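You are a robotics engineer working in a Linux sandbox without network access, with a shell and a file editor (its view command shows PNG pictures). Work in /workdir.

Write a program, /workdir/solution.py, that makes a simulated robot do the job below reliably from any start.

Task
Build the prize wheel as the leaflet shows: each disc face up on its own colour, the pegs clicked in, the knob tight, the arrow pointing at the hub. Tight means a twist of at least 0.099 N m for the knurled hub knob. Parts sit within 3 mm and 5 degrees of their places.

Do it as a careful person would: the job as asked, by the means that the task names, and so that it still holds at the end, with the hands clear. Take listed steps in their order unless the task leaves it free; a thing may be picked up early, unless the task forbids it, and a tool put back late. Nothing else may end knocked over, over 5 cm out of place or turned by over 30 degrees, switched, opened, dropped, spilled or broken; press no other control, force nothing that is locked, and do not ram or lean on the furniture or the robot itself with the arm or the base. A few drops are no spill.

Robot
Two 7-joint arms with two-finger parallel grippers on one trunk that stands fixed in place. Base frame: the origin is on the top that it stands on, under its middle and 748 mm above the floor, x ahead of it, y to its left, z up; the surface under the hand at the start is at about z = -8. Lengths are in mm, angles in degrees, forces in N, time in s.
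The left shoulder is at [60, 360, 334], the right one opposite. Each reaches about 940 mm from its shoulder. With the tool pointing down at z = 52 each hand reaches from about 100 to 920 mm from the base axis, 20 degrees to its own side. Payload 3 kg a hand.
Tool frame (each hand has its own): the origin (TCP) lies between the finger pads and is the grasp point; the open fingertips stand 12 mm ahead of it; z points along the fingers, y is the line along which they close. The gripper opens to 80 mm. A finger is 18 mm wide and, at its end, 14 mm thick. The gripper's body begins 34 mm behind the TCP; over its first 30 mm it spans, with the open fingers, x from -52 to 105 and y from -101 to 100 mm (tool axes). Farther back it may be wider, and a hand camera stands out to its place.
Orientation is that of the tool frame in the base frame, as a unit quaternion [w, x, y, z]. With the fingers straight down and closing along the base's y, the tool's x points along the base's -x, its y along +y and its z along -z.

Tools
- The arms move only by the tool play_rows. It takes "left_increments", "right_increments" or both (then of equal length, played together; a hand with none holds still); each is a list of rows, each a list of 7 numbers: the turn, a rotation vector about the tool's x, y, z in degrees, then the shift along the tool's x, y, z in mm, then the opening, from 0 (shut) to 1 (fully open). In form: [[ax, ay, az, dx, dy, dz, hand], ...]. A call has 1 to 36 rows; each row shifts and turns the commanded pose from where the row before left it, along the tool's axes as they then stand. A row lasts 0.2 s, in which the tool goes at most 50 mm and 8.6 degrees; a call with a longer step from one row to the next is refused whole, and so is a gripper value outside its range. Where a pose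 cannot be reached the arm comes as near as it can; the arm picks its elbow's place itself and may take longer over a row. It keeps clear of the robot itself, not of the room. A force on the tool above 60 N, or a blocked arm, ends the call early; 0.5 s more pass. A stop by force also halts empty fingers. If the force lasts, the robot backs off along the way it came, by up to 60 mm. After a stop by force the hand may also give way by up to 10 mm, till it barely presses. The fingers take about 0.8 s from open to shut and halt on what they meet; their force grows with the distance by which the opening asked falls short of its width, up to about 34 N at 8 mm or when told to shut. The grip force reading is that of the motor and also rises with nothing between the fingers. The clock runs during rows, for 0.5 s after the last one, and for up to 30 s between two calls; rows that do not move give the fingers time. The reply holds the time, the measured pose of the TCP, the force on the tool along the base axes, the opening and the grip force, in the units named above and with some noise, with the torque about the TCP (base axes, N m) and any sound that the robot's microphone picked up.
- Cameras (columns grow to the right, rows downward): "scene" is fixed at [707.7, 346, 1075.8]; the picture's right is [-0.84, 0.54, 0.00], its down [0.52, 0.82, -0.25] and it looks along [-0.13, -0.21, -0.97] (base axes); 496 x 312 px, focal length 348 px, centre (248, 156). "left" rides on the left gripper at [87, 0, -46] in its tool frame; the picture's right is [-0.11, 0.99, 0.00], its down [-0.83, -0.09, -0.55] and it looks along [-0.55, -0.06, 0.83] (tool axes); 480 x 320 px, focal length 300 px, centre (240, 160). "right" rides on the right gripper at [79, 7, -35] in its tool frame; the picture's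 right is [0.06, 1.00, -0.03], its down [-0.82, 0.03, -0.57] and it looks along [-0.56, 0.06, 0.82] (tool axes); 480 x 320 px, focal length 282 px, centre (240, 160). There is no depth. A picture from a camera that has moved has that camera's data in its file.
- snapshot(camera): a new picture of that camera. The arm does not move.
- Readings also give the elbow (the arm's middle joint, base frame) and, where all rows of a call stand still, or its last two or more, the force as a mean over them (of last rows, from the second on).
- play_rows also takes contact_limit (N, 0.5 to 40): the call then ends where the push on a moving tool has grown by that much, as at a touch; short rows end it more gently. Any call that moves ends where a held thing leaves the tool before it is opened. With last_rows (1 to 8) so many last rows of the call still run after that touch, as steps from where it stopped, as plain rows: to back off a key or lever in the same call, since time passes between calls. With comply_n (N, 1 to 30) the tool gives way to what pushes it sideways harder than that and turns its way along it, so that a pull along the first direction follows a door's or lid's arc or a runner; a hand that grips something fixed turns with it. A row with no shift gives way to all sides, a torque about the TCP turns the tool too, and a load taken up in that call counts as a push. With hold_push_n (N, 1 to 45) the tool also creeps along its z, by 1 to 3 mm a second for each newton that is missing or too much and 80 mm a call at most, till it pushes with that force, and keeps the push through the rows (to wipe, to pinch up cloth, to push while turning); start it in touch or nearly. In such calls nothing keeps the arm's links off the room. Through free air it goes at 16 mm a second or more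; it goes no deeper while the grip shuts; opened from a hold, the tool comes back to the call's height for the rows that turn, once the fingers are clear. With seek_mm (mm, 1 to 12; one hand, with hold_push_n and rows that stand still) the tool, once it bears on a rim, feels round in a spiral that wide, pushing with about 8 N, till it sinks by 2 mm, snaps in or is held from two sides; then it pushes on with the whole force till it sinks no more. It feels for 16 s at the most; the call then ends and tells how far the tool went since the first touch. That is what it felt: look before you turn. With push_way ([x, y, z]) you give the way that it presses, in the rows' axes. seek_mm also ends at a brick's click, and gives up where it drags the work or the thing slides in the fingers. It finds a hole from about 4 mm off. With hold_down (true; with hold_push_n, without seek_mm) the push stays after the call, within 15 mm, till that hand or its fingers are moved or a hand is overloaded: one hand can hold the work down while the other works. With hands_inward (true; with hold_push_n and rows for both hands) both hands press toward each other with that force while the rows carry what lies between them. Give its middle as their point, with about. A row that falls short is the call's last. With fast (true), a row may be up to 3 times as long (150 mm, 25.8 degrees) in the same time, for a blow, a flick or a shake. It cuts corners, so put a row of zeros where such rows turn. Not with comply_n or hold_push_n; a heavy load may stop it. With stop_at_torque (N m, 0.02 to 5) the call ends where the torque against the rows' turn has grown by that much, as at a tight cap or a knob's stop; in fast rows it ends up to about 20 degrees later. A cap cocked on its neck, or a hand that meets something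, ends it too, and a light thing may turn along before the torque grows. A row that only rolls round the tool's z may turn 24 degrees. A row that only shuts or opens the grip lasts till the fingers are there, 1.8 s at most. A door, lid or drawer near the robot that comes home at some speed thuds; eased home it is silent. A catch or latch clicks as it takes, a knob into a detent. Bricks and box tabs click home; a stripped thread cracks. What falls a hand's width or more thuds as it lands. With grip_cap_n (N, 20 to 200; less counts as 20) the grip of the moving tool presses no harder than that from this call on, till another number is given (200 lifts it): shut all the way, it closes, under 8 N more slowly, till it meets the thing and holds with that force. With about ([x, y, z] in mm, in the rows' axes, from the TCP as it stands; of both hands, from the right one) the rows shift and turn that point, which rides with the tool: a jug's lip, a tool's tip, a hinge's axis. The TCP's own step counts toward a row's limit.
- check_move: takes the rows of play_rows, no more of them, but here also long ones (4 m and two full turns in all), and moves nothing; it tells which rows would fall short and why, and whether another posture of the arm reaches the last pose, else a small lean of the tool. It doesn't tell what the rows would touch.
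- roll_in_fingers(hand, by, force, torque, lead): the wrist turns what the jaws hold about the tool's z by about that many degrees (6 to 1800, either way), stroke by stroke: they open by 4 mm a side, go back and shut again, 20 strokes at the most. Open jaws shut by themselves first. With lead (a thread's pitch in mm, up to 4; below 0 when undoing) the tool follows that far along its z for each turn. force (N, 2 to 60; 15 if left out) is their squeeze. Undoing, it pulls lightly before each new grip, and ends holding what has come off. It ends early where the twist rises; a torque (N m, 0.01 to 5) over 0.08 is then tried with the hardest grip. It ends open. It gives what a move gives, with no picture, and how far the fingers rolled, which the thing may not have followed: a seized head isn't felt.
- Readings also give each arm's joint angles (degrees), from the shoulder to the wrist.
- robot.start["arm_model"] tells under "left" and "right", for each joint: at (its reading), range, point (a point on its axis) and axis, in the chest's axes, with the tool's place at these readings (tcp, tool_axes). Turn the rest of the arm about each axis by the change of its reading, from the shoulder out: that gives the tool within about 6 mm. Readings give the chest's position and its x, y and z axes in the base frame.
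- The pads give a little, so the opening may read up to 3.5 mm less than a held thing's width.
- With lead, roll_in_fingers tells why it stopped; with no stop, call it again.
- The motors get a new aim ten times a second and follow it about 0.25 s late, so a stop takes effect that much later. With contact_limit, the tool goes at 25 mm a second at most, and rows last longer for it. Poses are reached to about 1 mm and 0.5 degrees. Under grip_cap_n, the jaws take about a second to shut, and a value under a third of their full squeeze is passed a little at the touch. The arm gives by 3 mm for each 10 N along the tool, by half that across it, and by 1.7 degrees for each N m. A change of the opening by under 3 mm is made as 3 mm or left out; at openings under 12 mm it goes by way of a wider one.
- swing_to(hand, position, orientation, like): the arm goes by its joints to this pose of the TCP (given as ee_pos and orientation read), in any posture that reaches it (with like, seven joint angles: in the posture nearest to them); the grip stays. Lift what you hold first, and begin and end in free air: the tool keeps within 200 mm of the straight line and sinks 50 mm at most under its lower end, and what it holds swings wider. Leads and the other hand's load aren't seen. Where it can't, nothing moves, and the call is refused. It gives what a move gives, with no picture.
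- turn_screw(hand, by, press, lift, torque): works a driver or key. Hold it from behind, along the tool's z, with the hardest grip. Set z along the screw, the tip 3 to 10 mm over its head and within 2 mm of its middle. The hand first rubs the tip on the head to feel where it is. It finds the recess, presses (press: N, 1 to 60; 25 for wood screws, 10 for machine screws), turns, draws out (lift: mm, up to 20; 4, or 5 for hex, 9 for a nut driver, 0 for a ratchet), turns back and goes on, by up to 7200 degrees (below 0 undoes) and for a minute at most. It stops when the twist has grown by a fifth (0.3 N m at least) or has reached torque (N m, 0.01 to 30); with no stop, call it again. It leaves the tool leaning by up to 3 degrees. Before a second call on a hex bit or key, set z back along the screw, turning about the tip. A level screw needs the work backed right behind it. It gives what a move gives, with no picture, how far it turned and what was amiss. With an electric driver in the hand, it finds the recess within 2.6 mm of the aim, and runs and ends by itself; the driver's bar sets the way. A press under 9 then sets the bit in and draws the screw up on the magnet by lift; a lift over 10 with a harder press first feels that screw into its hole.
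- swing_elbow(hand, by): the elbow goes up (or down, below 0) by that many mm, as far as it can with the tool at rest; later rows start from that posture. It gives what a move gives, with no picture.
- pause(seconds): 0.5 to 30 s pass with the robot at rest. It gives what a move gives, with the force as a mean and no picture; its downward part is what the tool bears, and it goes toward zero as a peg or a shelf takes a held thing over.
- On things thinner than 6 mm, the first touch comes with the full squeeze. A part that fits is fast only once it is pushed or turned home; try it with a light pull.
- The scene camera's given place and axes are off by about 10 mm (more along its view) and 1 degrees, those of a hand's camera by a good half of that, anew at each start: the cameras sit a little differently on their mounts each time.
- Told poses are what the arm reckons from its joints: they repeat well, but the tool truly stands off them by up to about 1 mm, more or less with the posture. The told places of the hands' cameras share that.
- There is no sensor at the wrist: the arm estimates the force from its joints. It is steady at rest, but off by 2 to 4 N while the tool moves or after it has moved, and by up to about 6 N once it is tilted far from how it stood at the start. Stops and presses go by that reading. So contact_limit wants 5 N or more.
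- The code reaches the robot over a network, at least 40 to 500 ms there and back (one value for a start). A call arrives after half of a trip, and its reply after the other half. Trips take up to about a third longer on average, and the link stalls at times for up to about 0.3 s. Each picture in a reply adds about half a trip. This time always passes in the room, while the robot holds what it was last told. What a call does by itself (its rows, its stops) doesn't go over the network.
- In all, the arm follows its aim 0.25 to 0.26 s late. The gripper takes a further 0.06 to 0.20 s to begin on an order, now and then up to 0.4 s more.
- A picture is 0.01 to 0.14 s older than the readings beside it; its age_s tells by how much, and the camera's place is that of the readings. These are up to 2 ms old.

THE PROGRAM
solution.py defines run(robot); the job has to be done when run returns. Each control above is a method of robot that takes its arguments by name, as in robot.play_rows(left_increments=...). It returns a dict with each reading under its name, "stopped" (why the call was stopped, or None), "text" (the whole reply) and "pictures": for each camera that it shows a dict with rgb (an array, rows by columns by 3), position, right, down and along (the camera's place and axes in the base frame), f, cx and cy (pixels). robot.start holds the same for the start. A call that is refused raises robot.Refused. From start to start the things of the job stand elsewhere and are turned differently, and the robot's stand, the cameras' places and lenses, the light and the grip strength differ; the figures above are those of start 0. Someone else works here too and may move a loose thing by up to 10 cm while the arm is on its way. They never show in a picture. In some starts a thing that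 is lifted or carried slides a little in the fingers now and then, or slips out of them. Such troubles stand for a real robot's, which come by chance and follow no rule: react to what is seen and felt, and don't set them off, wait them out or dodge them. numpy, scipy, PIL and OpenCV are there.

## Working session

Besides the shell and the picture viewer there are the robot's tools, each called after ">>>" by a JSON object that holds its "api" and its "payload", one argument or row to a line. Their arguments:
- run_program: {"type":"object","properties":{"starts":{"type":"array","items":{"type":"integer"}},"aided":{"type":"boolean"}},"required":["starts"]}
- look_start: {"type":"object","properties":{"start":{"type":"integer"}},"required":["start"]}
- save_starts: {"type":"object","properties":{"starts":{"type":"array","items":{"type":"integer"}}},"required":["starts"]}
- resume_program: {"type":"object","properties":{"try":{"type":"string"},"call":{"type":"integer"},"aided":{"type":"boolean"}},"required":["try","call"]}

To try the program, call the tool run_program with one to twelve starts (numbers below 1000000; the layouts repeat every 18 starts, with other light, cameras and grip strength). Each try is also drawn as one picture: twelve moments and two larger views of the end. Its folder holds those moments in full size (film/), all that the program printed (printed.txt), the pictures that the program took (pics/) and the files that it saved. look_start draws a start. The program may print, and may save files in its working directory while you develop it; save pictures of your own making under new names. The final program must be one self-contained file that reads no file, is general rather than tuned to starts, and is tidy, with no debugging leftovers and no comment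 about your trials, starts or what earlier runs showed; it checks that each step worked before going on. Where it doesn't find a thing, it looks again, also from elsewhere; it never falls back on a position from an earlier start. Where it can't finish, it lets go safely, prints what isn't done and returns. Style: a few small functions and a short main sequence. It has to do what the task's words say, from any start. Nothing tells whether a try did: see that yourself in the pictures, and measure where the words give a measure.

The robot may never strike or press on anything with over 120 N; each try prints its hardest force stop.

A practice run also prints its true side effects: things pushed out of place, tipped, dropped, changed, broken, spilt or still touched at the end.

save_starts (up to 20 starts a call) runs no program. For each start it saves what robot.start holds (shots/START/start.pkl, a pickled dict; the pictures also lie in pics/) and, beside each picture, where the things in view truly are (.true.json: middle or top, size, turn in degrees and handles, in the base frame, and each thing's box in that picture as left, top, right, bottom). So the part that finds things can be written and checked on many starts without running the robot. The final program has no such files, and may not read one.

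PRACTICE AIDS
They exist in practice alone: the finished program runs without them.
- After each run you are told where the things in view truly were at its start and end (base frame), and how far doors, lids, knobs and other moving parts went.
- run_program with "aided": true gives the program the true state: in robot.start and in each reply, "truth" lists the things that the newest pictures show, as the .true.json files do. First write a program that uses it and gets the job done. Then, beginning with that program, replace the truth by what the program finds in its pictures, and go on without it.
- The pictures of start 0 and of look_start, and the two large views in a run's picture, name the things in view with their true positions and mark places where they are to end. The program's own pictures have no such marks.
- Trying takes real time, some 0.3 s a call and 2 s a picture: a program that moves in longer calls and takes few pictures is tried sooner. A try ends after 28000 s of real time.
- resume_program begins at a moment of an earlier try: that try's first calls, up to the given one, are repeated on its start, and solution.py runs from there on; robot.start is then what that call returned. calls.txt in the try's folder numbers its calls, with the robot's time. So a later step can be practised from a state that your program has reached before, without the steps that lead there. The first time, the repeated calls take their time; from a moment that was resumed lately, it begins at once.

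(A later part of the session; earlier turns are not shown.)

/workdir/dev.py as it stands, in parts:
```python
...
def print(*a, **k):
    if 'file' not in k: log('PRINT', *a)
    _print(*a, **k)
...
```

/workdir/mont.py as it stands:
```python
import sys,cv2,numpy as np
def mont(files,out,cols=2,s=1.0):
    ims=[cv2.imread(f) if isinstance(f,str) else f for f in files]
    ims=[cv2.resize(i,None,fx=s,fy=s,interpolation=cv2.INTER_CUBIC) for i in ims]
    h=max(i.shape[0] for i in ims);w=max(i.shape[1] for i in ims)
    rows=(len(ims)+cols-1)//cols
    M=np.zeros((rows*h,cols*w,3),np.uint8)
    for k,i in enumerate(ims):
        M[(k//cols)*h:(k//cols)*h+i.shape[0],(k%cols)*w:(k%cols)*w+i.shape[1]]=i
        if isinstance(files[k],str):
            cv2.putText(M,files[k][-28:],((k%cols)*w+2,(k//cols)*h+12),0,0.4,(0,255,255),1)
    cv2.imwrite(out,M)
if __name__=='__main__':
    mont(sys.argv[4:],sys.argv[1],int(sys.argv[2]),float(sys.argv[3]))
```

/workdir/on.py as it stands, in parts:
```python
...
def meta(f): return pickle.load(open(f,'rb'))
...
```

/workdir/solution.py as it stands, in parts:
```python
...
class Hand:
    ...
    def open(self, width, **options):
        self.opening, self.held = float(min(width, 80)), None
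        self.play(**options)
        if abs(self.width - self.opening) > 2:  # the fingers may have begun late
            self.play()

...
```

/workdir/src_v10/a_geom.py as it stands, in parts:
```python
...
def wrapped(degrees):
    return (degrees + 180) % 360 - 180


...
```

```bash
cd /workdir && cat src/a_geom.py src/b_kin.py src/c_parts.py
```

```text
"""Builds the prize wheel in the leaflet's order: bearing, wheel, knob, discs, pegs, post, arrow.

The parts are found by fitting models of their shapes to the edges in the hands' pictures. Each step is
checked before the next one begins, and after a mishap the part is looked for again.
Lengths are in mm, angles in degrees, forces in N. The main sequence is at the end of the file.
"""
import contextlib
import functools
import itertools
from dataclasses import dataclass, replace

import cv2
import numpy as np
from scipy import ndimage
from scipy.optimize import linear_sum_assignment, minimize
from scipy.spatial.transform import Rotation

X, Y, Z = np.eye(3)


class Mishap(Exception):
    """Something went wrong that another try may put right."""


class Slip(Mishap):
    """The held thing left its place between the fingers."""


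def expect(condition, otherwise):
    if not condition:
        raise Mishap(otherwise)


# ---------------------------------------------------------------- geometry

def unit(v):
    return v / (np.linalg.norm(v, axis=-1, keepdims=True) + 1e-12)


def shift(*offset):
    """Poses are 4 x 4 matrices; this one only shifts."""
    pose = np.eye(4)
    pose[:3, 3] = np.hstack(offset)
    return pose


def turn(degrees):
    """The pose that only turns, by a rotation vector."""
    pose = np.eye(4)
    pose[:3, :3] = cv2.Rodrigues(np.radians(np.asarray(degrees, float)))[0]
    return pose


def turn_of(pose):
    return Rotation.from_matrix(pose[:3, :3]).as_rotvec(degrees=True)


def inverse(pose):
    return np.linalg.inv(pose)


def moved(pose, points):
    return np.asarray(points) @ pose[:3, :3].T + pose[:3, 3]


def polar(radius, degrees):
    angle = np.radians(degrees)
    return np.stack([radius * np.cos(angle), radius * np.sin(angle)], -1)


def bearing_of(v):
    return np.degrees(np.arctan2(v[1], v[0]))


def wrapped(degrees):
    return (degrees + 180) % 360 - 180


def at_height(xy, z):
    xy = np.asarray(xy, float)
    return np.concatenate([xy, 0 * xy[..., :1] + z], -1)


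class Circle:
    def __init__(self, radius, centre=(0, 0)):
        self.radius, self.centre = radius, np.array(centre, float)

    def distance(self, xy):
        return np.hypot(xy[..., 0] - self.centre[0], xy[..., 1] - self.centre[1]) - self.radius

    def rim(self, gap):
        """Points round the outline, and the outward normals there."""
        normal = polar(1, np.linspace(0, 360, int(2 * np.pi * self.radius / gap) + 2, endpoint=False))
        return self.centre + self.radius * normal, normal

    def corners(self, eye):
        """Where an upright wall on this outline shows an upright edge to the eye."""
        away = eye - self.centre
        spread = np.degrees(np.arccos(min(1, self.radius / (np.linalg.norm(away) + 1e-9))))
        normal = polar(1, bearing_of(away) + np.array([-spread, spread]))
        return self.centre + self.radius * normal, normal


class Polygon:
    def __init__(self, points):
        self.points = np.array(points, float)
        self.sides = np.roll(self.points, -1, 0) - self.points
        self.normals = unit(self.sides)[:, ::-1] * [1, -1]

    def distance(self, xy):
        x, y = xy[..., :1] - self.points[:, 0], xy[..., 1:] - self.points[:, 1]
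        dx, dy = self.sides.T
        along = np.clip((x * dx + y * dy) / (dx ** 2 + dy ** 2), 0, 1)
        gap = np.sqrt(((x - along * dx) ** 2 + (y - along * dy) ** 2).min(-1))
        crossings = (((y >= 0) != (y >= dy)) & ((x * dy - y * dx) * dy < 0)).sum(-1)
        return np.where(crossings % 2, -gap, gap)

    def rim(self, gap):
        ends = np.r_[0, np.cumsum(np.linalg.norm(self.sides, axis=1))]
        place = np.interp(np.arange(gap / 2, ends[-1], gap), ends, np.arange(len(ends)))
        side = place.astype(int)
        return self.points[side] + (place - side)[:, None] * self.sides[side], self.normals[side]

    def corners(self, eye):
        before = np.roll(self.normals, 1, 0)
        sharp = (before * self.normals).sum(1) < .3
        return self.points[sharp], unit(before + self.normals)[sharp]


def square(side):
    return rectangle(-side / 2, side / 2, -side / 2, side / 2)


def rectangle(x0, x1, y0, y1):
    return Polygon([(x0, y0), (x1, y0), (x1, y1), (x0, y1)])


class Prism:
    """An upright piece of a part: an outline, maybe with a hole, between two heights.

    Its edges are looked for in pictures at points a gap apart; with no gap, they are not.
    Rough edges serve to find a thing, but not to measure it.
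    """

    def __init__(self, outline, foot, top, hole=None, gap=None, rough=False):
        self.outline, self.foot, self.top, self.hole, self.gap, self.rough = outline, foot, top, hole, gap, rough

    def distance(self, points):
        flat = self.outline.distance(points[..., :2])
        if self.hole:
            flat = np.maximum(flat, -self.hole.distance(points[..., :2]))
        tall = np.maximum(self.foot - points[..., 2], points[..., 2] - self.top)
        return np.where(np.minimum(flat, tall) > 0, np.hypot(flat, tall), np.maximum(flat, tall))

    def skin(self, gap=6):
        """Points on its walls."""
        xy = np.vstack([self.outline.rim(gap)[0], self.outline.corners(1e3 * X[:2])[0]])
        heights = np.linspace(self.foot, self.top, int(self.top - self.foot) // 20 + 2)
        return np.vstack([at_height(xy, z) for z in heights])

    def edges(self, eye):
        """Rows of point, tangent, outward direction and whether it is a contour to the eye."""
        rows = []
        for outline, sign in [(self.outline, 1)] + [(self.hole, -1)] * bool(self.hole):
            xy, normal = outline.rim(self.gap)
            wall_seen = ((eye[:2] - xy) * normal).sum(1) * sign > 0
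            for z, up in (self.top, 1), (self.foot, -1):
                contour = wall_seen != ((eye[2] - z) * up > 0)
                rows.append(np.column_stack([at_height(xy, z), at_height(normal[:, ::-1] * [-1, 1], 0),
                                             at_height(sign * normal, up), contour]))
        heights = np.arange(self.foot + self.gap / 2, self.top, self.gap)
        for xy, normal in zip(*self.outline.corners(eye[:2])):
            rows.append(np.reshape([[*xy, z, 0, 0, 1, *normal, 0, True] for z in heights], (-1, 10)))
        return np.vstack(rows)


# ---------------------------------------------------------------- the arms' reach

MARGIN = np.array([6, 6, 6, 4, 6, 6, 12])  # how far each joint keeps from its limits


class Joints:
    """One arm's kinematics, from the model that the robot gives."""

    def __init__(self, model, chest):
        self.zero = np.array(model["at"])
        self.low, self.high = np.array(model["range"]).T
        self.points = moved(chest, model["point"])
        self.axes = unit(np.array(model["axis"]) @ chest[:3, :3].T)
        self.tool = chest @ shift(model["tcp"])
        self.tool[:3, :3] = chest[:3, :3] @ Rotation.from_matrix(np.transpose(model["tool_axes"])).as_matrix()

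    def forward(self, angles):
        """The tool's pose, and each joint's place and axis."""
        pose, points, axes = np.eye(4), [], []
        for point, axis, angle in zip(self.points, self.axes, angles - self.zero):
            points.append(moved(pose, point))
            axes.append(pose[:3, :3] @ axis)
            step = turn(axis * angle)
            step[:3, 3] = point - step[:3, :3] @ point
            pose = pose @ step
        return pose @ self.tool, np.array(points), np.array(axes)

    def solve(self, goal, angles):
        """Joint angles near the given ones that reach the goal with the elbow up, or None."""
        angles = np.array(angles, float)
        for step in range(40):
            pose, points, axes = self.forward(angles)
            error = np.r_[(goal - pose)[:3, 3] / 5, turn_of(goal @ inverse(pose))]
            if step > 3 and np.linalg.norm(error) < .1:
                return angles
            jacobian = np.c_[np.radians(np.cross(axes, pose[:3, 3] - points)) / 5, axes].T
            pull = np.clip(angles, self.low + 2 * MARGIN, self.high - 2 * MARGIN) - angles
            pull[2] -= .3 * angles[2] * (step < 12)
            damped = jacobian.T @ jacobian + 1e-3 * np.eye(7)
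            change = pull + np.linalg.solve(damped, jacobian.T @ (error - jacobian @ pull))
            angles = np.clip(angles + change / max(1, abs(change).max() / 25), self.low + MARGIN, self.high - MARGIN)
        return None

    def strain(self, angles):
        """A cost that grows as joints near their limits and as the elbow swings aside."""
        if abs(angles[4]) > 110:
            return np.inf
        return 4 * np.exp(-np.minimum(angles - self.low, self.high - angles) / MARGIN).sum() + abs(angles[2]) / 30


# ---------------------------------------------------------------- the kit

DOWN = turn(180 * Y)


def colour(rgb):
    soft = 120 * np.log(rgb + 20)
    return 3 * soft - 2 * soft.mean(-1, keepdims=True)


def whiteness(rgb):
    return rgb.min(-1, keepdims=True)


def darkness(rgb):
    return -rgb.max(-1, keepdims=True)


def shade(rgb):
    return np.log(rgb.sum(-1, keepdims=True) + 30)


def brassiness(rgb):
    return 150 * (rgb[..., :1] - rgb[..., 2:]) / (rgb[..., :1] + rgb[..., 2:] + 15)


def redness(rgb):
    return 150 * (rgb[..., :1] - rgb[..., 1:2]) / (rgb[..., :1] + rgb[..., 1:2] + 15)


def spun(step, full=360):
    return [turn(Z * angle) for angle in np.arange(0, full, step)]


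def from_above(height, step=15, leans=(0,)):
    """Poses of the tool round an upright axis; leaning ones are raised so that the fingers reach no lower."""
    return [pose @ shift(0, 0, height + min(3, abs(lean) / 8)) @ turn(Y * lean) @ DOWN
            for pose in spun(step) for lean in leans]


def on_side(radius, middle, step):
    """Poses of a part that lies with its axis level."""
    return [shift(0, 0, radius) @ pose @ turn(90 * Y) @ shift(0, 0, -middle) for pose in spun(step)]


@dataclass(eq=False)
class Part:
    """A kind of thing at its nominal size.

    rests are the poses in which it can lie on a level top, falls those in which it may land besides.
    tone turns a picture into one in which the part's outline shows: colours, or a single channel in which
    the part is the brighter side. sure is the certainty from which a find counts. grips are the tool's poses
    that take it, across width. Its colour lies within hues, and may be pale.
    """
    name: str
    prisms: list
    rests: list = (np.eye(4),)
    tone: callable = colour
    sure: float = .2
    grips: list = ()
    width: float = 0
    falls: list = ()
    pale: bool = False
    hues: tuple = (-180, 180)

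    def __post_init__(self):
        self.skin = np.vstack([prism.skin() for prism in self.prisms])
        shown = np.vstack([prism.skin() for prism in self.prisms if prism.gap])
        self.middle = (shown.min(0) + shown.max(0)) / 2
        self.radius = np.linalg.norm(self.skin, axis=1).max()


@dataclass(eq=False)
class Thing:
    """A part where it is. load holds the things that sit on it; score tells how surely it was found."""
    part: Part
    pose: np.ndarray
    size: float = 1
    load: tuple = ()
    hue: float = 0
    score: float = 0
    face_down: bool = False

    @property
    def place(self):
        return self.pose[:3, 3]

    @property
    def middle(self):
        return self.at(self.part.middle)

    @property
    def skin(self):
        return self.at(self.part.skin)

    @property
    def core(self):
        return .6 * self.at(self.part.prisms[0].skin(3)) + .4 * self.middle

    @property
    def tilt(self):
        return np.degrees(np.arccos(np.clip(self.pose[2, 2], -1, 1)))

    @property
    def lying(self):
        return abs(self.tilt - 90) < (50 if self.part in RODS else 30)

    def at(self, points):
        return moved(self.pose, self.size * np.asarray(points))

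    def frame(self, pose):
        return self.pose @ shift((self.size - 1) * pose[:3, 3]) @ pose

    def fitting(self, part, pose):
        """A thing that sits on this one at the given pose."""
        return Thing(part, self.frame(pose), self.size)

    def local(self, points):
        return (points - self.place) @ self.pose[:3, :3] / self.size

    def after(self, motion):
        return replace(self, pose=motion @ self.pose, load=tuple(thing.after(motion) for thing in self.load))

    def flipped(self):
        return replace(self, pose=self.frame(shift(2 * self.part.middle * Z) @ DOWN))

    def tipped(self, angles):
        """Turned round its middle, about the x and y axes."""
        return self.after(shift(self.middle) @ turn(at_height(angles, 0)) @ shift(-self.middle))

    def twisted(self, yaws):
        return [self.after(self.pose @ turn(Z * yaw) @ inverse(self.pose)) for yaw in yaws]

    def distance(self, points):
        local = self.local(points)
        own = [self.size * prism.distance(local) for prism in self.part.prisms]
        return np.min(own + [thing.distance(points) for thing in self.load], 0)

    def edges(self, eye, fine):
        """The rows of Prism.edges that can be seen from there."""
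        prisms = [prism for prism in self.part.prisms if prism.rough and not fine]
        prisms = prisms or [prism for prism in self.part.prisms if prism.gap and not prism.rough]
        rows = np.vstack([prism.edges(self.local(eye)) for prism in prisms])
        if self.part.tone is not colour:
            rows = rows[rows[:, 9] > 0]
        points = self.at(rows[:, :3])[:, None]
        rays = points + unit(eye - points) * np.geomspace(.6, 50, 14)[:, None]
        return rows[self.distance(rays).min(1) > -.1]


RINGS = polar(64, np.arange(0, 360, 60))
SOCKETS = polar(94, np.arange(30, 360, 60))
SPOKE = rectangle(20, 85, -.8, .8).points
CORNER = np.array([98., 98.])
ARROW_SIDE = np.vstack([(54.5, .3), polar(13, np.linspace(46, 142, 6)), (-35.7, 13)])

STAND = Part("stand", [Prism(square(240), -18, 0, gap=8), Prism(Circle(6), 0, 57), Prism(Circle(17, CORNER), 0, 12)],
             [shift(0, 0, 18) @ pose for pose in spun(2.5, 90)], darkness)
SPINDLE = Part("spindle", [Prism(Circle(6), 13, 48, gap=2), Prism(Circle(3.7), 48, 57, gap=1)], sure=.15)
MORTISE = Part("post's socket", [Prism(Circle(17), 0, 12, square(16.6), gap=2)], spun(10, 90))
BOARD = Part("board", [Prism(rectangle(-160, 160, -120, 120), 0, 12, gap=10)])
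HOLDER = Part("peg holder", [Prism(Circle(8.5), 0, 8.6, Circle(3.5), gap=2)])
RACK = Part("post holder and wheel's dowel",
            [Prism(Circle(17, (120, -75)), 0, 12, Circle(12, (120, -75)), gap=3), Prism(Circle(6, (-45, 0)), 0, 18)])
WHEEL = Part("wheel", [Prism(Circle(105), -8, 0), Prism(Circle(17), 0, 28)]
             + [Prism(Circle(103.8), -.01, 0, Circle(100.9), gap=6)]
             + [Prism(Circle(25.7, xy), 0, 4, Circle(22.7, xy), gap=7, rough=True) for xy in RINGS]
             + [Prism(Circle(7.2, xy), 0, 8.4) for xy in SOCKETS]
             + [Prism(Polygon(SPOKE @ polar(1, angle + np.array([0, 90]))), -.01, 0, gap=5) for angle in range(30, 360, 60)],
             [shift(0, 0, 8) @ pose for pose in spun(5, 60)], whiteness, .25, from_above(20), 34,
             [way @ shift(100 * X) @ turn(Y * tilt) @ shift(-105, 0, 8) @ pose
              for tilt in (10, 22) for way in spun(45) for pose in spun(7.5, 60)])
BEARING = Part("bearing", [Prism(Circle(27), 0, 12, Circle(6.4), gap=3)], sure=.3,
               grips=from_above(15), width=54, falls=on_side(27, 6, 24), pale=True)
KNOB = Part("knob", [Prism(Circle(15.7), 0, 14, gap=2), Prism(Circle(12.6), 14, 17)], tone=brassiness, sure=.27,
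            grips=from_above(14.5), width=31.4, falls=[shift(0, 0, 17) @ DOWN] + on_side(15.7, 7, 24), hues=(8, 55))
DISC = Part("disc", [Prism(Circle(21.8), 0, 14.5, gap=3)], sure=.3,
            grips=from_above(17.5, 15, range(0, 49, 12)), width=43.6, falls=on_side(21.8, 7, 24))
PEG = Part("peg", [Prism(Circle(6), -9, 16, gap=1.6), Prism(Circle(2.5), -16.6, -9, gap=1.2)],
           [shift(0, 0, 17.3)] + on_side(6, 0, 15),
           sure=.23, grips=from_above(13), width=12, falls=[shift(0, 0, 17) @ DOWN], pale=True, hues=(-5, 100))
POST = Part("post", [Prism(square(16), 0, 60, gap=4), Prism(square(10), 60, 74, gap=2.5)],
            spun(10, 90), sure=.18, grips=from_above(52, 90), width=16, falls=on_side(8, 37, 8), hues=(8, 45))
ARROW = Part("arrow", [Prism(Polygon(np.vstack([ARROW_SIDE, ARROW_SIDE[::-1] * [1, -1]])), 0, 12, square(10.5), gap=3.5)],
             spun(10), redness, width=26, hues=(-12, 12),
             grips=[spot @ grip for spot in (np.eye(4), turn(20 * Z), turn(-20 * Z), shift(31, 0, 2), shift(-30, 0, 2))
                    for grip in from_above(14, 180, range(0, 49, 12))])

RODS = PEG, POST
SEATS = {DISC: [shift(xy, 0) for xy in RINGS], PEG: [turn(Z * bearing_of(xy)) @ shift(94, 0, 17.4) for xy in SOCKETS]}
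KNOB_SEAT, POST_SEAT, ARROW_SEAT = shift(0, 0, 28.7), shift(0, 0, .5), shift(0, 0, 60)
```

```bash
cd /workdir && cp solution.py final_v1.py; grep -c "open(" solution.py; grep -n "pickle\|truth\|import os\|import time" solution.py
```

```text
6
```

>>> {"api": "run_program", "payload": {
  "starts": [145,146,147,148,149,150,151,152]
}}

```text
start 145: the program ran to its end; ended at 1326 s after 734 calls; force stops 0; side effects: none; picture: runs/049_start145/film.png
truly, at the start (base frame, mm): prize wheel stand middle [484.0, 28.0, 31.0], turned 85.0 degrees; nylon bearing middle [636.0, -235.0, 12.0], turned 112.0 degrees; six-colour prize wheel middle [467.0, -273.0, 24.0], turned 39.0 degrees; red prize disc middle [379.0, 351.0, 8.0], turned -119.0 degrees; yellow prize disc middle [510.0, 326.0, 13.0], turned -144.0 degrees; green prize disc middle [411.0, 270.0, 13.0], turned -175.0 degrees; orange prize disc middle [373.0, 459.0, 1.0], turned 58.0 degrees; blue prize disc middle [507.0, 442.0, 13.0], turned -6.0 degrees; purple prize disc middle [486.0, 249.0, 13.0], turned 25.0 degrees; pointer post middle [598.0, -398.0, 43.0], turned -158.0 degrees; arrow pointer middle [616.0, 503.0, 0.0], turned -155.0 degrees; rim peg middle [563.0, 177.0, 0.0], turned 12.0 degrees; rim peg middle [569.0, 261.0, 11.0], turned 135.0 degrees; rim peg middle [620.0, 385.0, 11.0], turned 94.0 degrees; rim peg middle [628.0, 163.0, 0.0], turned -174.0 degrees; rim peg middle [695.0, 243.0, 11.0], turned 114.0 degrees
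truly, at the end (base frame, mm): prize wheel stand middle [483.0, 28.0, 31.0], turned 84.0 degrees; six-colour prize wheel middle [484.0, 27.0, 43.0], turned 130.0 degrees; red prize disc middle [443.0, 76.0, 40.0], turned -64.0 degrees; yellow prize disc middle [421.0, 17.0, 40.0], turned -150.0 degrees; green prize disc middle [462.0, -33.0, 40.0], turned 89.0 degrees; orange prize disc middle [524.0, -22.0, 40.0], turned 36.0 degrees; blue prize disc middle [547.0, 38.0, 40.0], turned -41.0 degrees; purple prize disc middle [506.0, 87.0, 40.0], turned 35.0 degrees; pointer post middle [395.0, 135.0, 50.0], turned -140.0 degrees; arrow pointer middle [401.0, 128.0, 79.0], turned 130.0 degrees; rim peg middle [411.0, -33.0, 51.0], turned 130.0 degrees; rim peg middle [556.0, 87.0, 51.0], turned 112.0 degrees; rim peg middle [499.0, -65.0, 51.0], turned 175.0 degrees; rim peg middle [572.0, -5.0, 51.0], turned 70.0 degrees; rim peg middle [396.0, 60.0, 51.0], turned 85.0 degrees; rim peg middle [468.0, 120.0, 51.0], turned -179.0 degrees

start 146: the program ran to its end; ended at 1311 s after 674 calls; force stops 0; side effects: none; picture: runs/049_start146/film.png
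truly, at the start (base frame, mm): prize wheel stand middle [533.0, 2.0, 31.0], turned 97.0 degrees; nylon bearing middle [657.0, -224.0, 12.0], turned -118.0 degrees; six-colour prize wheel middle [514.0, -281.0, 23.0], turned 115.0 degrees; red prize disc middle [351.0, 353.0, 1.0], turned 68.0 degrees; yellow prize disc middle [520.0, 223.0, 13.0], turned 90.0 degrees; green prize disc middle [413.0, 192.0, 13.0], turned -165.0 degrees; orange prize disc middle [355.0, 428.0, 1.0], turned -140.0 degrees; blue prize disc middle [491.0, 304.0, 13.0], turned 126.0 degrees; purple prize disc middle [541.0, 416.0, 13.0], turned 144.0 degrees; pointer post middle [654.0, -391.0, 42.0], turned 1.0 degrees; arrow pointer middle [664.0, 392.0, 12.0], turned -28.0 degrees; rim peg middle [581.0, 220.0, 12.0], turned 170.0 degrees; rim peg middle [639.0, 284.0, 12.0], turned 125.0 degrees; rim peg middle [624.0, 310.0, 24.0], turned 90.0 degrees; rim peg middle [685.0, 229.0, 12.0], turned 47.0 degrees; rim peg middle [681.0, 272.0, 22.0], turned -175.0 degrees
truly, at the end (base frame, mm): prize wheel stand middle [532.0, 0.0, 31.0], turned 96.0 degrees; six-colour prize wheel middle [532.0, 0.0, 42.0], turned -143.0 degrees; red prize disc middle [481.0, -38.0, 40.0], turned -135.0 degrees; yellow prize disc middle [539.0, -62.0, 40.0], turned -99.0 degrees; green prize disc middle [589.0, -24.0, 40.0], turned -158.0 degrees; orange prize disc middle [582.0, 38.0, 40.0], turned -132.0 degrees; blue prize disc middle [524.0, 63.0, 40.0], turned 88.0 degrees; purple prize disc middle [473.0, 25.0, 40.0], turned -164.0 degrees; pointer post middle [425.0, 86.0, 49.0], turned 52.0 degrees; arrow pointer middle [431.0, 80.0, 78.0], turned 142.0 degrees; rim peg middle [495.0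, -85.0, 50.0], turned 171.0 degrees; rim peg middle [440.0, -11.0, 51.0], turned 83.0 degrees; rim peg middle [476.0, 74.0, 50.0], turned 37.0 degrees; rim peg middle [587.0, -74.0, 50.0], turned -125.0 degrees; rim peg middle [568.0, 85.0, 50.0], turned -108.0 degrees; rim peg middle [623.0, 11.0, 50.0], turned 84.0 degrees

start 147: the program ran to its end; ended at 1481 s after 801 calls; force stops 0; side effects: none; picture: runs/049_start147/film.png
truly, at the start (base frame, mm): prize wheel stand middle [500.0, 110.0, 31.0], turned 77.0 degrees; nylon bearing middle [671.0, -122.0, 2.0], turned 36.0 degrees; six-colour prize wheel middle [451.0, -210.0, 24.0], turned 2.0 degrees; red prize disc middle [342.0, 401.0, 3.0], turned 144.0 degrees; yellow prize disc middle [563.0, 450.0, 15.0], turned 156.0 degrees; green prize disc middle [412.0, 312.0, 15.0], turned 33.0 degrees; orange prize disc middle [328.0, 488.0, 3.0], turned -111.0 degrees; blue prize disc middle [519.0, 504.0, 15.0], turned 3.0 degrees; purple prize disc middle [486.0, 296.0, 15.0], turned 7.0 degrees; pointer post middle [606.0, -282.0, 42.0], turned 9.0 degrees; arrow pointer middle [690.0, 432.0, 13.0], turned 27.0 degrees; rim peg middle [584.0, 257.0, 2.0], turned -87.0 degrees; rim peg middle [586.0, 350.0, 23.0], turned 2.0 degrees; rim peg middle [616.0, 402.0, 13.0], turned -123.0 degrees; rim peg middle [615.0, 255.0, 2.0], turned -120.0 degrees; rim peg middle [664.0, 304.0, 13.0], turned 97.0 degrees
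truly, at the end (base frame, mm): prize wheel stand middle [500.0, 110.0, 31.0], turned 77.0 degrees; six-colour prize wheel middle [500.0, 110.0, 42.0], turned 78.0 degrees; red prize disc middle [512.0, 169.0, 40.0], turned 178.0 degrees; yellow prize disc middle [455.0, 150.0, 40.0], turned 96.0 degrees; green prize disc middle [443.0, 92.0, 40.0], turned -157.0 degrees; orange prize disc middle [487.0, 52.0, 40.0], turned 175.0 degrees; blue prize disc middle [544.0, 70.0, 40.0], turned -21.0 degrees; purple prize disc middle [557.0, 129.0, 40.0], turned 83.0 degrees; pointer post middle [431.0, 221.0, 49.0], turned 32.0 degrees; arrow pointer middle [436.0, 214.0, 76.0], turned 121.0 degrees; rim peg middle [586.0, 92.0, 50.0], turned -113.0 degrees; rim peg middle [527.0, 26.0, 50.0], turned -70.0 degrees; rim peg middle [558.0, 176.0, 50.0], turned 150.0 degrees; rim peg middle [472.0, 194.0, 50.0], turned -90.0 degrees; rim peg middle [441.0, 45.0, 50.0], turned 153.0 degrees; rim peg middle [413.0, 129.0, 50.0], turned 63.0 degrees
Mishap: the fingers met something beside the peg
Mishap: the fingers met something beside the peg
Mishap: the peg slipped out of the fingers

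start 148: the program ran to its end; ended at 1366 s after 747 calls; force stops 0; side effects: none; picture: runs/049_start148/film.png
truly, at the start (base frame, mm): prize wheel stand middle [498.0, 38.0, 33.0], turned 79.0 degrees; nylon bearing middle [661.0, -171.0, 13.0], turned 28.0 degrees; six-colour prize wheel middle [469.0, -257.0, 26.0], turned -49.0 degrees; red prize disc middle [342.0, 359.0, 2.0], turned 19.0 degrees; yellow prize disc middle [468.0, 446.0, 15.0], turned 68.0 degrees; green prize disc middle [479.0, 245.0, 15.0], turned 25.0 degrees; orange prize disc middle [335.0, 442.0, 2.0], turned -119.0 degrees; blue prize disc middle [403.0, 294.0, 15.0], turned 72.0 degrees; purple prize disc middle [521.0, 352.0, 15.0], turned -121.0 degrees; pointer post middle [635.0, -344.0, 45.0], turned 85.0 degrees; arrow pointer middle [560.0, 509.0, 1.0], turned -172.0 degrees; rim peg middle [573.0, 256.0, 13.0], turned 67.0 degrees; rim peg middle [618.0, 294.0, 13.0], turned 58.0 degrees; rim peg middle [597.0, 386.0, 13.0], turned 66.0 degrees; rim peg middle [682.0, 242.0, 13.0], turned -126.0 degrees; rim peg middle [694.0, 331.0, 13.0], turned 81.0 degrees
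truly, at the end (base frame, mm): prize wheel stand middle [497.0, 38.0, 33.0], turned 78.0 degrees; six-colour prize wheel middle [497.0, 38.0, 45.0], turned 19.0 degrees; red prize disc middle [560.0, 59.0, 43.0], turned 24.0 degrees; yellow prize disc middle [510.0, 102.0, 43.0], turned 103.0 degrees; green prize disc middle [448.0, 81.0, 43.0], turned 133.0 degrees; orange prize disc middle [435.0, 16.0, 43.0], turned 79.0 degrees; blue prize disc middle [484.0, -27.0, 43.0], turned -3.0 degrees; purple prize disc middle [547.0, -6.0, 43.0], turned -117.0 degrees; pointer post middle [419.0, 158.0, 52.0], turned 123.0 degrees; arrow pointer middle [424.0, 150.0, 83.0], turned 123.0 degrees; rim peg middle [433.0, -35.0, 54.0], turned 124.0 degrees; rim peg middle [528.0, -55.0, 54.0], turned -176.0 degrees; rim peg middle [593.0, 18.0, 54.0], turned 64.0 degrees; rim peg middle [466.0, 130.0, 54.0], turned -177.0 degrees; rim peg middle [402.0, 57.0, 54.0], turned 93.0 degrees; rim peg middle [561.0, 111.0, 54.0], turned 124.0 degrees
Mishap: the knob slipped out of the fingers

start 149: the program ran to its end; ended at 1550 s after 862 calls; force stops 0; side effects: none; picture: runs/049_start149/film.png
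truly, at the start (base frame, mm): prize wheel stand middle [465.0, 71.0, 25.0], turned 77.0 degrees; nylon bearing middle [667.0, -10.0, -4.0], turned -112.0 degrees; six-colour prize wheel middle [452.0, -234.0, 19.0], turned 177.0 degrees; red prize disc middle [526.0, 353.0, 9.0], turned -89.0 degrees; yellow prize disc middle [424.0, 337.0, 9.0], turned -72.0 degrees; green prize disc middle [411.0, 252.0, 9.0], turned -37.0 degrees; orange prize disc middle [384.0, 488.0, -2.0], turned 62.0 degrees; blue prize disc middle [479.0, 297.0, 9.0], turned 2.0 degrees; purple prize disc middle [472.0, 423.0, 9.0], turned -27.0 degrees; pointer post middle [625.0, -269.0, 36.0], turned 76.0 degrees; arrow pointer middle [568.0, 559.0, -4.0], turned 156.0 degrees; rim peg middle [588.0, 289.0, 20.0], turned 100.0 degrees; rim peg middle [599.0, 331.0, 7.0], turned 106.0 degrees; rim peg middle [585.0, 378.0, 18.0], turned 123.0 degrees; rim peg middle [633.0, 271.0, 18.0], turned -2.0 degrees; rim peg middle [700.0, 271.0, -4.0], turned -77.0 degrees
truly, at the end (base frame, mm): prize wheel stand middle [465.0, 71.0, 25.0], turned 77.0 degrees; six-colour prize wheel middle [465.0, 70.0, 36.0], turned -104.0 degrees; red prize disc middle [450.0, 13.0, 34.0], turned -68.0 degrees; yellow prize disc middle [507.0, 29.0, 34.0], turned -11.0 degrees; green prize disc middle [522.0, 87.0, 34.0], turned 99.0 degrees; orange prize disc middle [479.0, 128.0, 34.0], turned 139.0 degrees; blue prize disc middle [422.0, 111.0, 34.0], turned 34.0 degrees; purple prize disc middle [407.0, 54.0, 34.0], turned -74.0 degrees; pointer post middle [396.0, 180.0, 43.0], turned 122.0 degrees; arrow pointer middle [401.0, 172.0, 70.0], turned 122.0 degrees; rim peg middle [380.0, 91.0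, 44.0], turned 88.0 degrees; rim peg middle [404.0, 7.0, 44.0], turned 152.0 degrees; rim peg middle [549.0, 49.0, 44.0], turned 106.0 degrees; rim peg middle [441.0, 154.0, 44.0], turned -77.0 degrees; rim peg middle [525.0, 133.0, 44.0], turned 136.0 degrees; rim peg middle [489.0, -14.0, 44.0], turned -176.0 degrees
Mishap: the disc does not sink into its ring
Mishap: the fingers met something beside the disc
Mishap: the disc slid in the fingers

start 150: the program ran to its end; ended at 1425 s after 788 calls; force stops 0; side effects: none; picture: runs/049_start150/film.png
truly, at the start (base frame, mm): prize wheel stand middle [445.0, 131.0, 33.0], turned -95.0 degrees; nylon bearing middle [684.0, 29.0, 3.0], turned -61.0 degrees; six-colour prize wheel middle [515.0, -205.0, 26.0], turned -46.0 degrees; red prize disc middle [334.0, 380.0, 12.0], turned 41.0 degrees; yellow prize disc middle [385.0, 309.0, 16.0], turned 149.0 degrees; green prize disc middle [493.0, 421.0, 16.0], turned 109.0 degrees; orange prize disc middle [336.0, 484.0, 11.0], turned 175.0 degrees; blue prize disc middle [467.0, 308.0, 16.0], turned 2.0 degrees; purple prize disc middle [464.0, 484.0, 16.0], turned -84.0 degrees; pointer post middle [673.0, -270.0, 44.0], turned 100.0 degrees; arrow pointer middle [618.0, 512.0, 14.0], turned -62.0 degrees; rim peg middle [532.0, 312.0, 14.0], turned 150.0 degrees; rim peg middle [564.0, 334.0, 25.0], turned 174.0 degrees; rim peg middle [576.0, 416.0, 14.0], turned -162.0 degrees; rim peg middle [616.0, 294.0, 14.0], turned 139.0 degrees; rim peg middle [613.0, 347.0, 26.0], turned -13.0 degrees
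truly, at the end (base frame, mm): prize wheel stand middle [444.0, 131.0, 33.0], turned -96.0 degrees; six-colour prize wheel middle [444.0, 131.0, 44.0], turned 10.0 degrees; red prize disc middle [503.0, 141.0, 41.0], turned 64.0 degrees; yellow prize disc middle [465.0, 187.0, 41.0], turned -140.0 degrees; green prize disc middle [406.0, 177.0, 41.0], turned 104.0 degrees; orange prize disc middle [385.0, 121.0, 41.0], turned 43.0 degrees; blue prize disc middle [424.0, 75.0, 41.0], turned -45.0 degrees; purple prize disc middle [483.0, 85.0, 41.0], turned -150.0 degrees; pointer post middle [528.0, 30.0, 50.0], turned -141.0 degrees; arrow pointer middle [523.0, 37.0, 78.0], turned -51.0 degrees; rim peg middle [527.0, 100.0, 51.0], turned -127.0 degrees; rim peg middle [512.0, 188.0, 51.0], turned -152.0 degrees; rim peg middle [459.0, 43.0, 51.0], turned 176.0 degrees; rim peg middle [376.0, 74.0, 51.0], turned 115.0 degrees; rim peg middle [361.0, 161.0, 51.0], turned 84.0 degrees; rim peg middle [429.0, 218.0, 51.0], turned -6.0 degrees
Mishap: the disc is no longer where it was
Mishap: the fingers shut without the disc

start 151: the program ran to its end; ended at 1538 s after 730 calls; force stops 0; side effects: none; picture: runs/049_start151/film.png
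truly, at the start (base frame, mm): prize wheel stand middle [475.0, 27.0, 36.0], turned 83.0 degrees; nylon bearing middle [654.0, -231.0, 17.0], turned 113.0 degrees; six-colour prize wheel middle [463.0, -303.0, 29.0], turned -30.0 degrees; red prize disc middle [365.0, 312.0, 7.0], turned 111.0 degrees; yellow prize disc middle [582.0, 383.0, 18.0], turned -125.0 degrees; green prize disc middle [469.0, 194.0, 18.0], turned 130.0 degrees; orange prize disc middle [415.0, 434.0, 13.0], turned 149.0 degrees; blue prize disc middle [519.0, 248.0, 18.0], turned -90.0 degrees; purple prize disc middle [513.0, 308.0, 18.0], turned -102.0 degrees; pointer post middle [618.0, -389.0, 47.0], turned -118.0 degrees; arrow pointer middle [728.0, 372.0, 17.0], turned 129.0 degrees; rim peg middle [615.0, 168.0, 5.0], turned -92.0 degrees; rim peg middle [572.0, 226.0, 17.0], turned 153.0 degrees; rim peg middle [658.0, 278.0, 17.0], turned 129.0 degrees; rim peg middle [658.0, 165.0, 10.0], turned -35.0 degrees; rim peg middle [721.0, 257.0, 17.0], turned -162.0 degrees
truly, at the end (base frame, mm): prize wheel stand middle [474.0, 24.0, 36.0], turned 67.0 degrees; six-colour prize wheel middle [474.0, 23.0, 47.0], turned 20.0 degrees; red prize disc middle [533.0, 44.0, 45.0], turned 116.0 degrees; yellow prize disc middle [485.0, 85.0, 45.0], turned -90.0 degrees; green prize disc middle [427.0, 63.0, 45.0], turned 90.0 degrees; orange prize disc middle [416.0, 2.0, 45.0], turned 39.0 degrees; blue prize disc middle [464.0, -38.0, 45.0], turned 154.0 degrees; purple prize disc middle [522.0, -17.0, 45.0], turned -112.0 degrees; pointer post middle [422.0, 148.0, 54.0], turned -158.0 degrees; arrow pointer middle [426.0, 140.0, 82.0], turned 111.0 degrees; rim peg middle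 [384.0, 39.0, 55.0], turned -55.0 degrees; rim peg middle [415.0, -47.0, 55.0], turned 126.0 degrees; rim peg middle [506.0, -63.0, 55.0], turned -174.0 degrees; rim peg middle [443.0, 109.0, 56.0], turned 153.0 degrees; rim peg middle [533.0, 94.0, 55.0], turned 125.0 degrees; rim peg middle [565.0, 8.0, 55.0], turned 97.0 degrees

start 152: the program ran to its end; ended at 1292 s after 743 calls; force stops 0; side effects: none; picture: runs/049_start152/film.png
truly, at the start (base frame, mm): prize wheel stand middle [530.0, 57.0, 35.0], turned 85.0 degrees; nylon bearing middle [631.0, -199.0, 14.0], turned -14.0 degrees; six-colour prize wheel middle [465.0, -234.0, 27.0], turned 145.0 degrees; red prize disc middle [366.0, 385.0, 10.0], turned -40.0 degrees; yellow prize disc middle [522.0, 328.0, 16.0], turned -147.0 degrees; green prize disc middle [354.0, 206.0, 3.0], turned 64.0 degrees; orange prize disc middle [378.0, 463.0, 11.0], turned -122.0 degrees; blue prize disc middle [490.0, 238.0, 16.0], turned -137.0 degrees; purple prize disc middle [512.0, 434.0, 16.0], turned -19.0 degrees; pointer post middle [618.0, -351.0, 47.0], turned 65.0 degrees; arrow pointer middle [593.0, 450.0, 14.0], turned 105.0 degrees; rim peg middle [626.0, 190.0, 2.0], turned 90.0 degrees; rim peg middle [555.0, 274.0, 14.0], turned 130.0 degrees; rim peg middle [619.0, 322.0, 14.0], turned -154.0 degrees; rim peg middle [652.0, 251.0, 26.0], turned -125.0 degrees; rim peg middle [701.0, 249.0, 14.0], turned 131.0 degrees
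truly, at the end (base frame, mm): prize wheel stand middle [532.0, 56.0, 35.0], turned 86.0 degrees; six-colour prize wheel middle [532.0, 56.0, 47.0], turned -123.0 degrees; red prize disc middle [495.0, -1.0, 45.0], turned -99.0 degrees; yellow prize disc middle [562.0, -5.0, 45.0], turned -76.0 degrees; green prize disc middle [600.0, 52.0, 45.0], turned 46.0 degrees; orange prize disc middle [569.0, 112.0, 45.0], turned -153.0 degrees; blue prize disc middle [501.0, 116.0, 45.0], turned -49.0 degrees; purple prize disc middle [465.0, 59.0, 45.0], turned 3.0 degrees; pointer post middle [436.0, 167.0, 55.0], turned 41.0 degrees; arrow pointer middle [443.0, 160.0, 85.0], turned 133.0 degrees; rim peg middle [615.0, 1.0, 56.0], turned -138.0 degrees; rim peg middle [526.0, -44.0, 56.0], turned -168.0 degrees; rim peg middle [537.0, 155.0, 56.0], turned -167.0 degrees; rim peg middle [621.0, 100.0, 56.0], turned -100.0 degrees; rim peg middle [443.0, 11.0, 56.0], turned 101.0 degrees; rim peg middle [448.0, 110.0, 56.0], turned -147.0 degrees
```

```bash
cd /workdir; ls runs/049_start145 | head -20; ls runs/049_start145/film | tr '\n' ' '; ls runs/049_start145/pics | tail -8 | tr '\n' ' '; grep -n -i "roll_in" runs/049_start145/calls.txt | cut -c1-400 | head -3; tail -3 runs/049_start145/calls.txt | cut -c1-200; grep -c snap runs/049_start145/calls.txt
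```

```text
calls.txt
film
film.png
pics
printed.txt
solution.py
00_0s.png 01_45s.png 02_66s.png 03_98s.png 04_132s.png 05_219s.png 06_418s.png 07_575s.png 08_791s.png 09_1029s.png 10_1145s.png 11_1326s.png 777_left.json 777_left.png 779_left.json 779_left.png 781_left.json 781_left.png 783_left.json 783_left.png 126:126 296.5 s roll_in_fingers
127:127 372.7 s roll_in_fingers
732 1321.2 s play_rows
733 1321.2 s snapshot
734 1325.5 s play_rows
174
```

```bash
cd /workdir && cat > ends.py <<'E'
import cv2,glob,sys,numpy as np
ims=[]
for r in sorted(glob.glob('runs/'+sys.argv[1])):
    f=sorted(glob.glob(r+'/pics/*.png'),key=lambda f:int(f.split('/')[-1].split('_')[0]))[-int(sys.argv[2]) if sys.argv[2:] else -1]
    im=cv2.imread(f); cv2.putText(im,r.split('start')[1],(4,22),0,.8,(0,255,255),2); ims.append(im)
while len(ims)%3: ims.append(0*ims[0])
cv2.imwrite('/tmp/m.png',np.vstack([np.hstack(ims[i:i+3]) for i in range(0,len(ims),3)]))
E
./py ends.py '049*' 2
```

```text
(no output)
```

View /tmp/m.png

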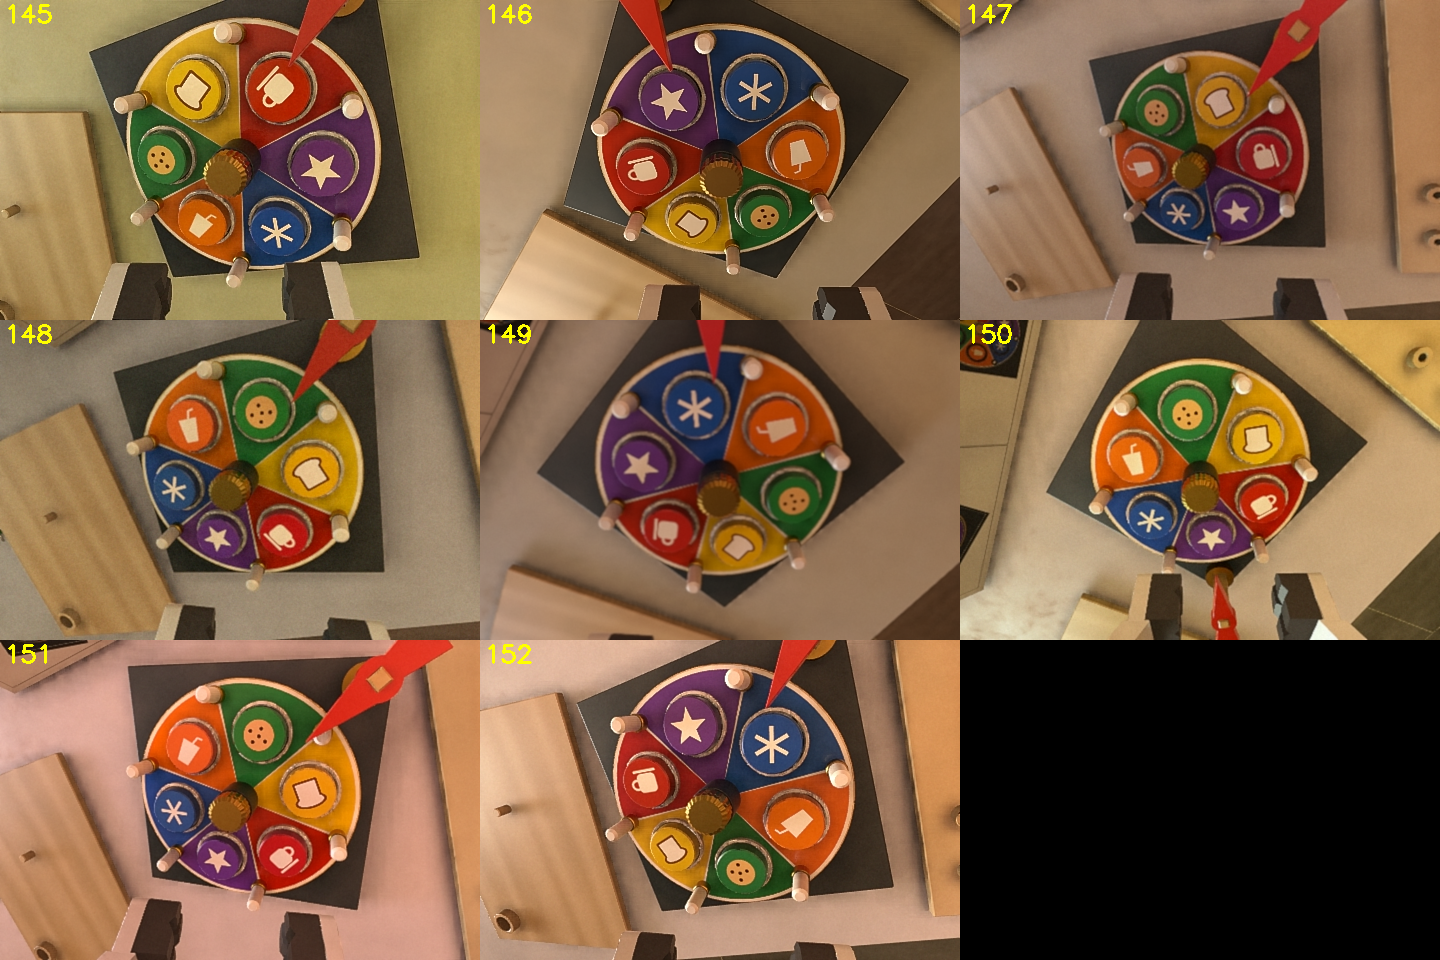

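```bash
cd /workdir; cat > t112.py <<'E'
from on import *
for r in sorted(glob.glob('runs/0[34][0-9]_*')):
    if r[5:8] not in '035 038 039 041 042 045 047 048'.split(): continue
    last=None; out=[]
    for f in sorted(glob.glob(r+'/v*.pkl')):
        m=meta(f); T=[t for t in (m['truth'] or []) if 'stand' in t['name']]
        if not T: continue
        k=[k for k in T[0] if 'turn' in k or 'yaw' in k][0]
        now=np.r_[T[0]['centre'][:2],T[0][k]]
        if last is not None and (abs(wrapped(now[2]-last[0][2]))>2.5): out.append('%s>%s d%s'%(last[1],m['tag'],(now-last[0]).round()))
        last=now,m['tag']
    if out: print(r[5:],out)
E
./py t112.py | cut -c1-260; grep -h "roll_in\|screw_knob" runs/048_start138/log.txt | sed 's/, / /g; s/  */ /g' | cut -c1-420
```

```text
035_start77 ['screw_knob.hover>knob_is_tight.view_wheel.look d[-1. -1. -4.]']
038_start81 ['screw_knob.hover>knob_is_tight.view_wheel.look d[ 1. -2. -7.]']
041_start98 ['screw_knob.hover>knob_is_tight.view_wheel.look d[ 0. -3. -3.]']
041_start99 ['screw_knob.hover>knob_is_tight.view_wheel.look d[  1.  -2. -11.]']
042_start110 ['screw_knob.hover>knob_is_tight.view_wheel.look d[ 0. -1. -3.]']
047_start129 ['screw_knob.hover>knob_is_tight.view_wheel.look d[  0.  -5. -17.]']
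047_start131 ['bearing_is_on.stand_from_afar>mount_bearing.take.find.look_round.look d[75.  7. -9.]']
048_start138 ['screw_knob.hover>knob_is_tight.view_wheel.look d[  1.  -9. -14.]']
 135 263.2 PIC 48 right screw_knob.take.find.look_round.look
 137 266.5 PIC 49 right screw_knob.take.find.look_round.look
 139 270.3 PIC 50 right screw_knob.take.pick
 148 282.1 PIC 51 right screw_knob.hover
 153 354.3 r screw_knob 0 [474.3 14.9 78.2] F [-0.7 -1.3 0.0] w 44.9 g0 q [-23 125 22 30 119] {'fingers ': '1050.0' 'strokes': '7'}
 154 421.6 r screw_knob 0 [473.9 12.1 75.1] F [1.3 -1.6 0.1] w 45.2 g0 q [-23 125 23 30 119] {'fingers ': '900.0' 'strokes': '6'}
 155 459.6 r screw_knob 0 [474.1 11.4 74.1] F [0.6 -2.2 1.6] w 44.7 g0 q [ 17 125 -15 29 -49] {'stopped': 'the twist at the wrist rose to the torque asked for' 'fingers ': '216.0' 'strokes': '4'}
```

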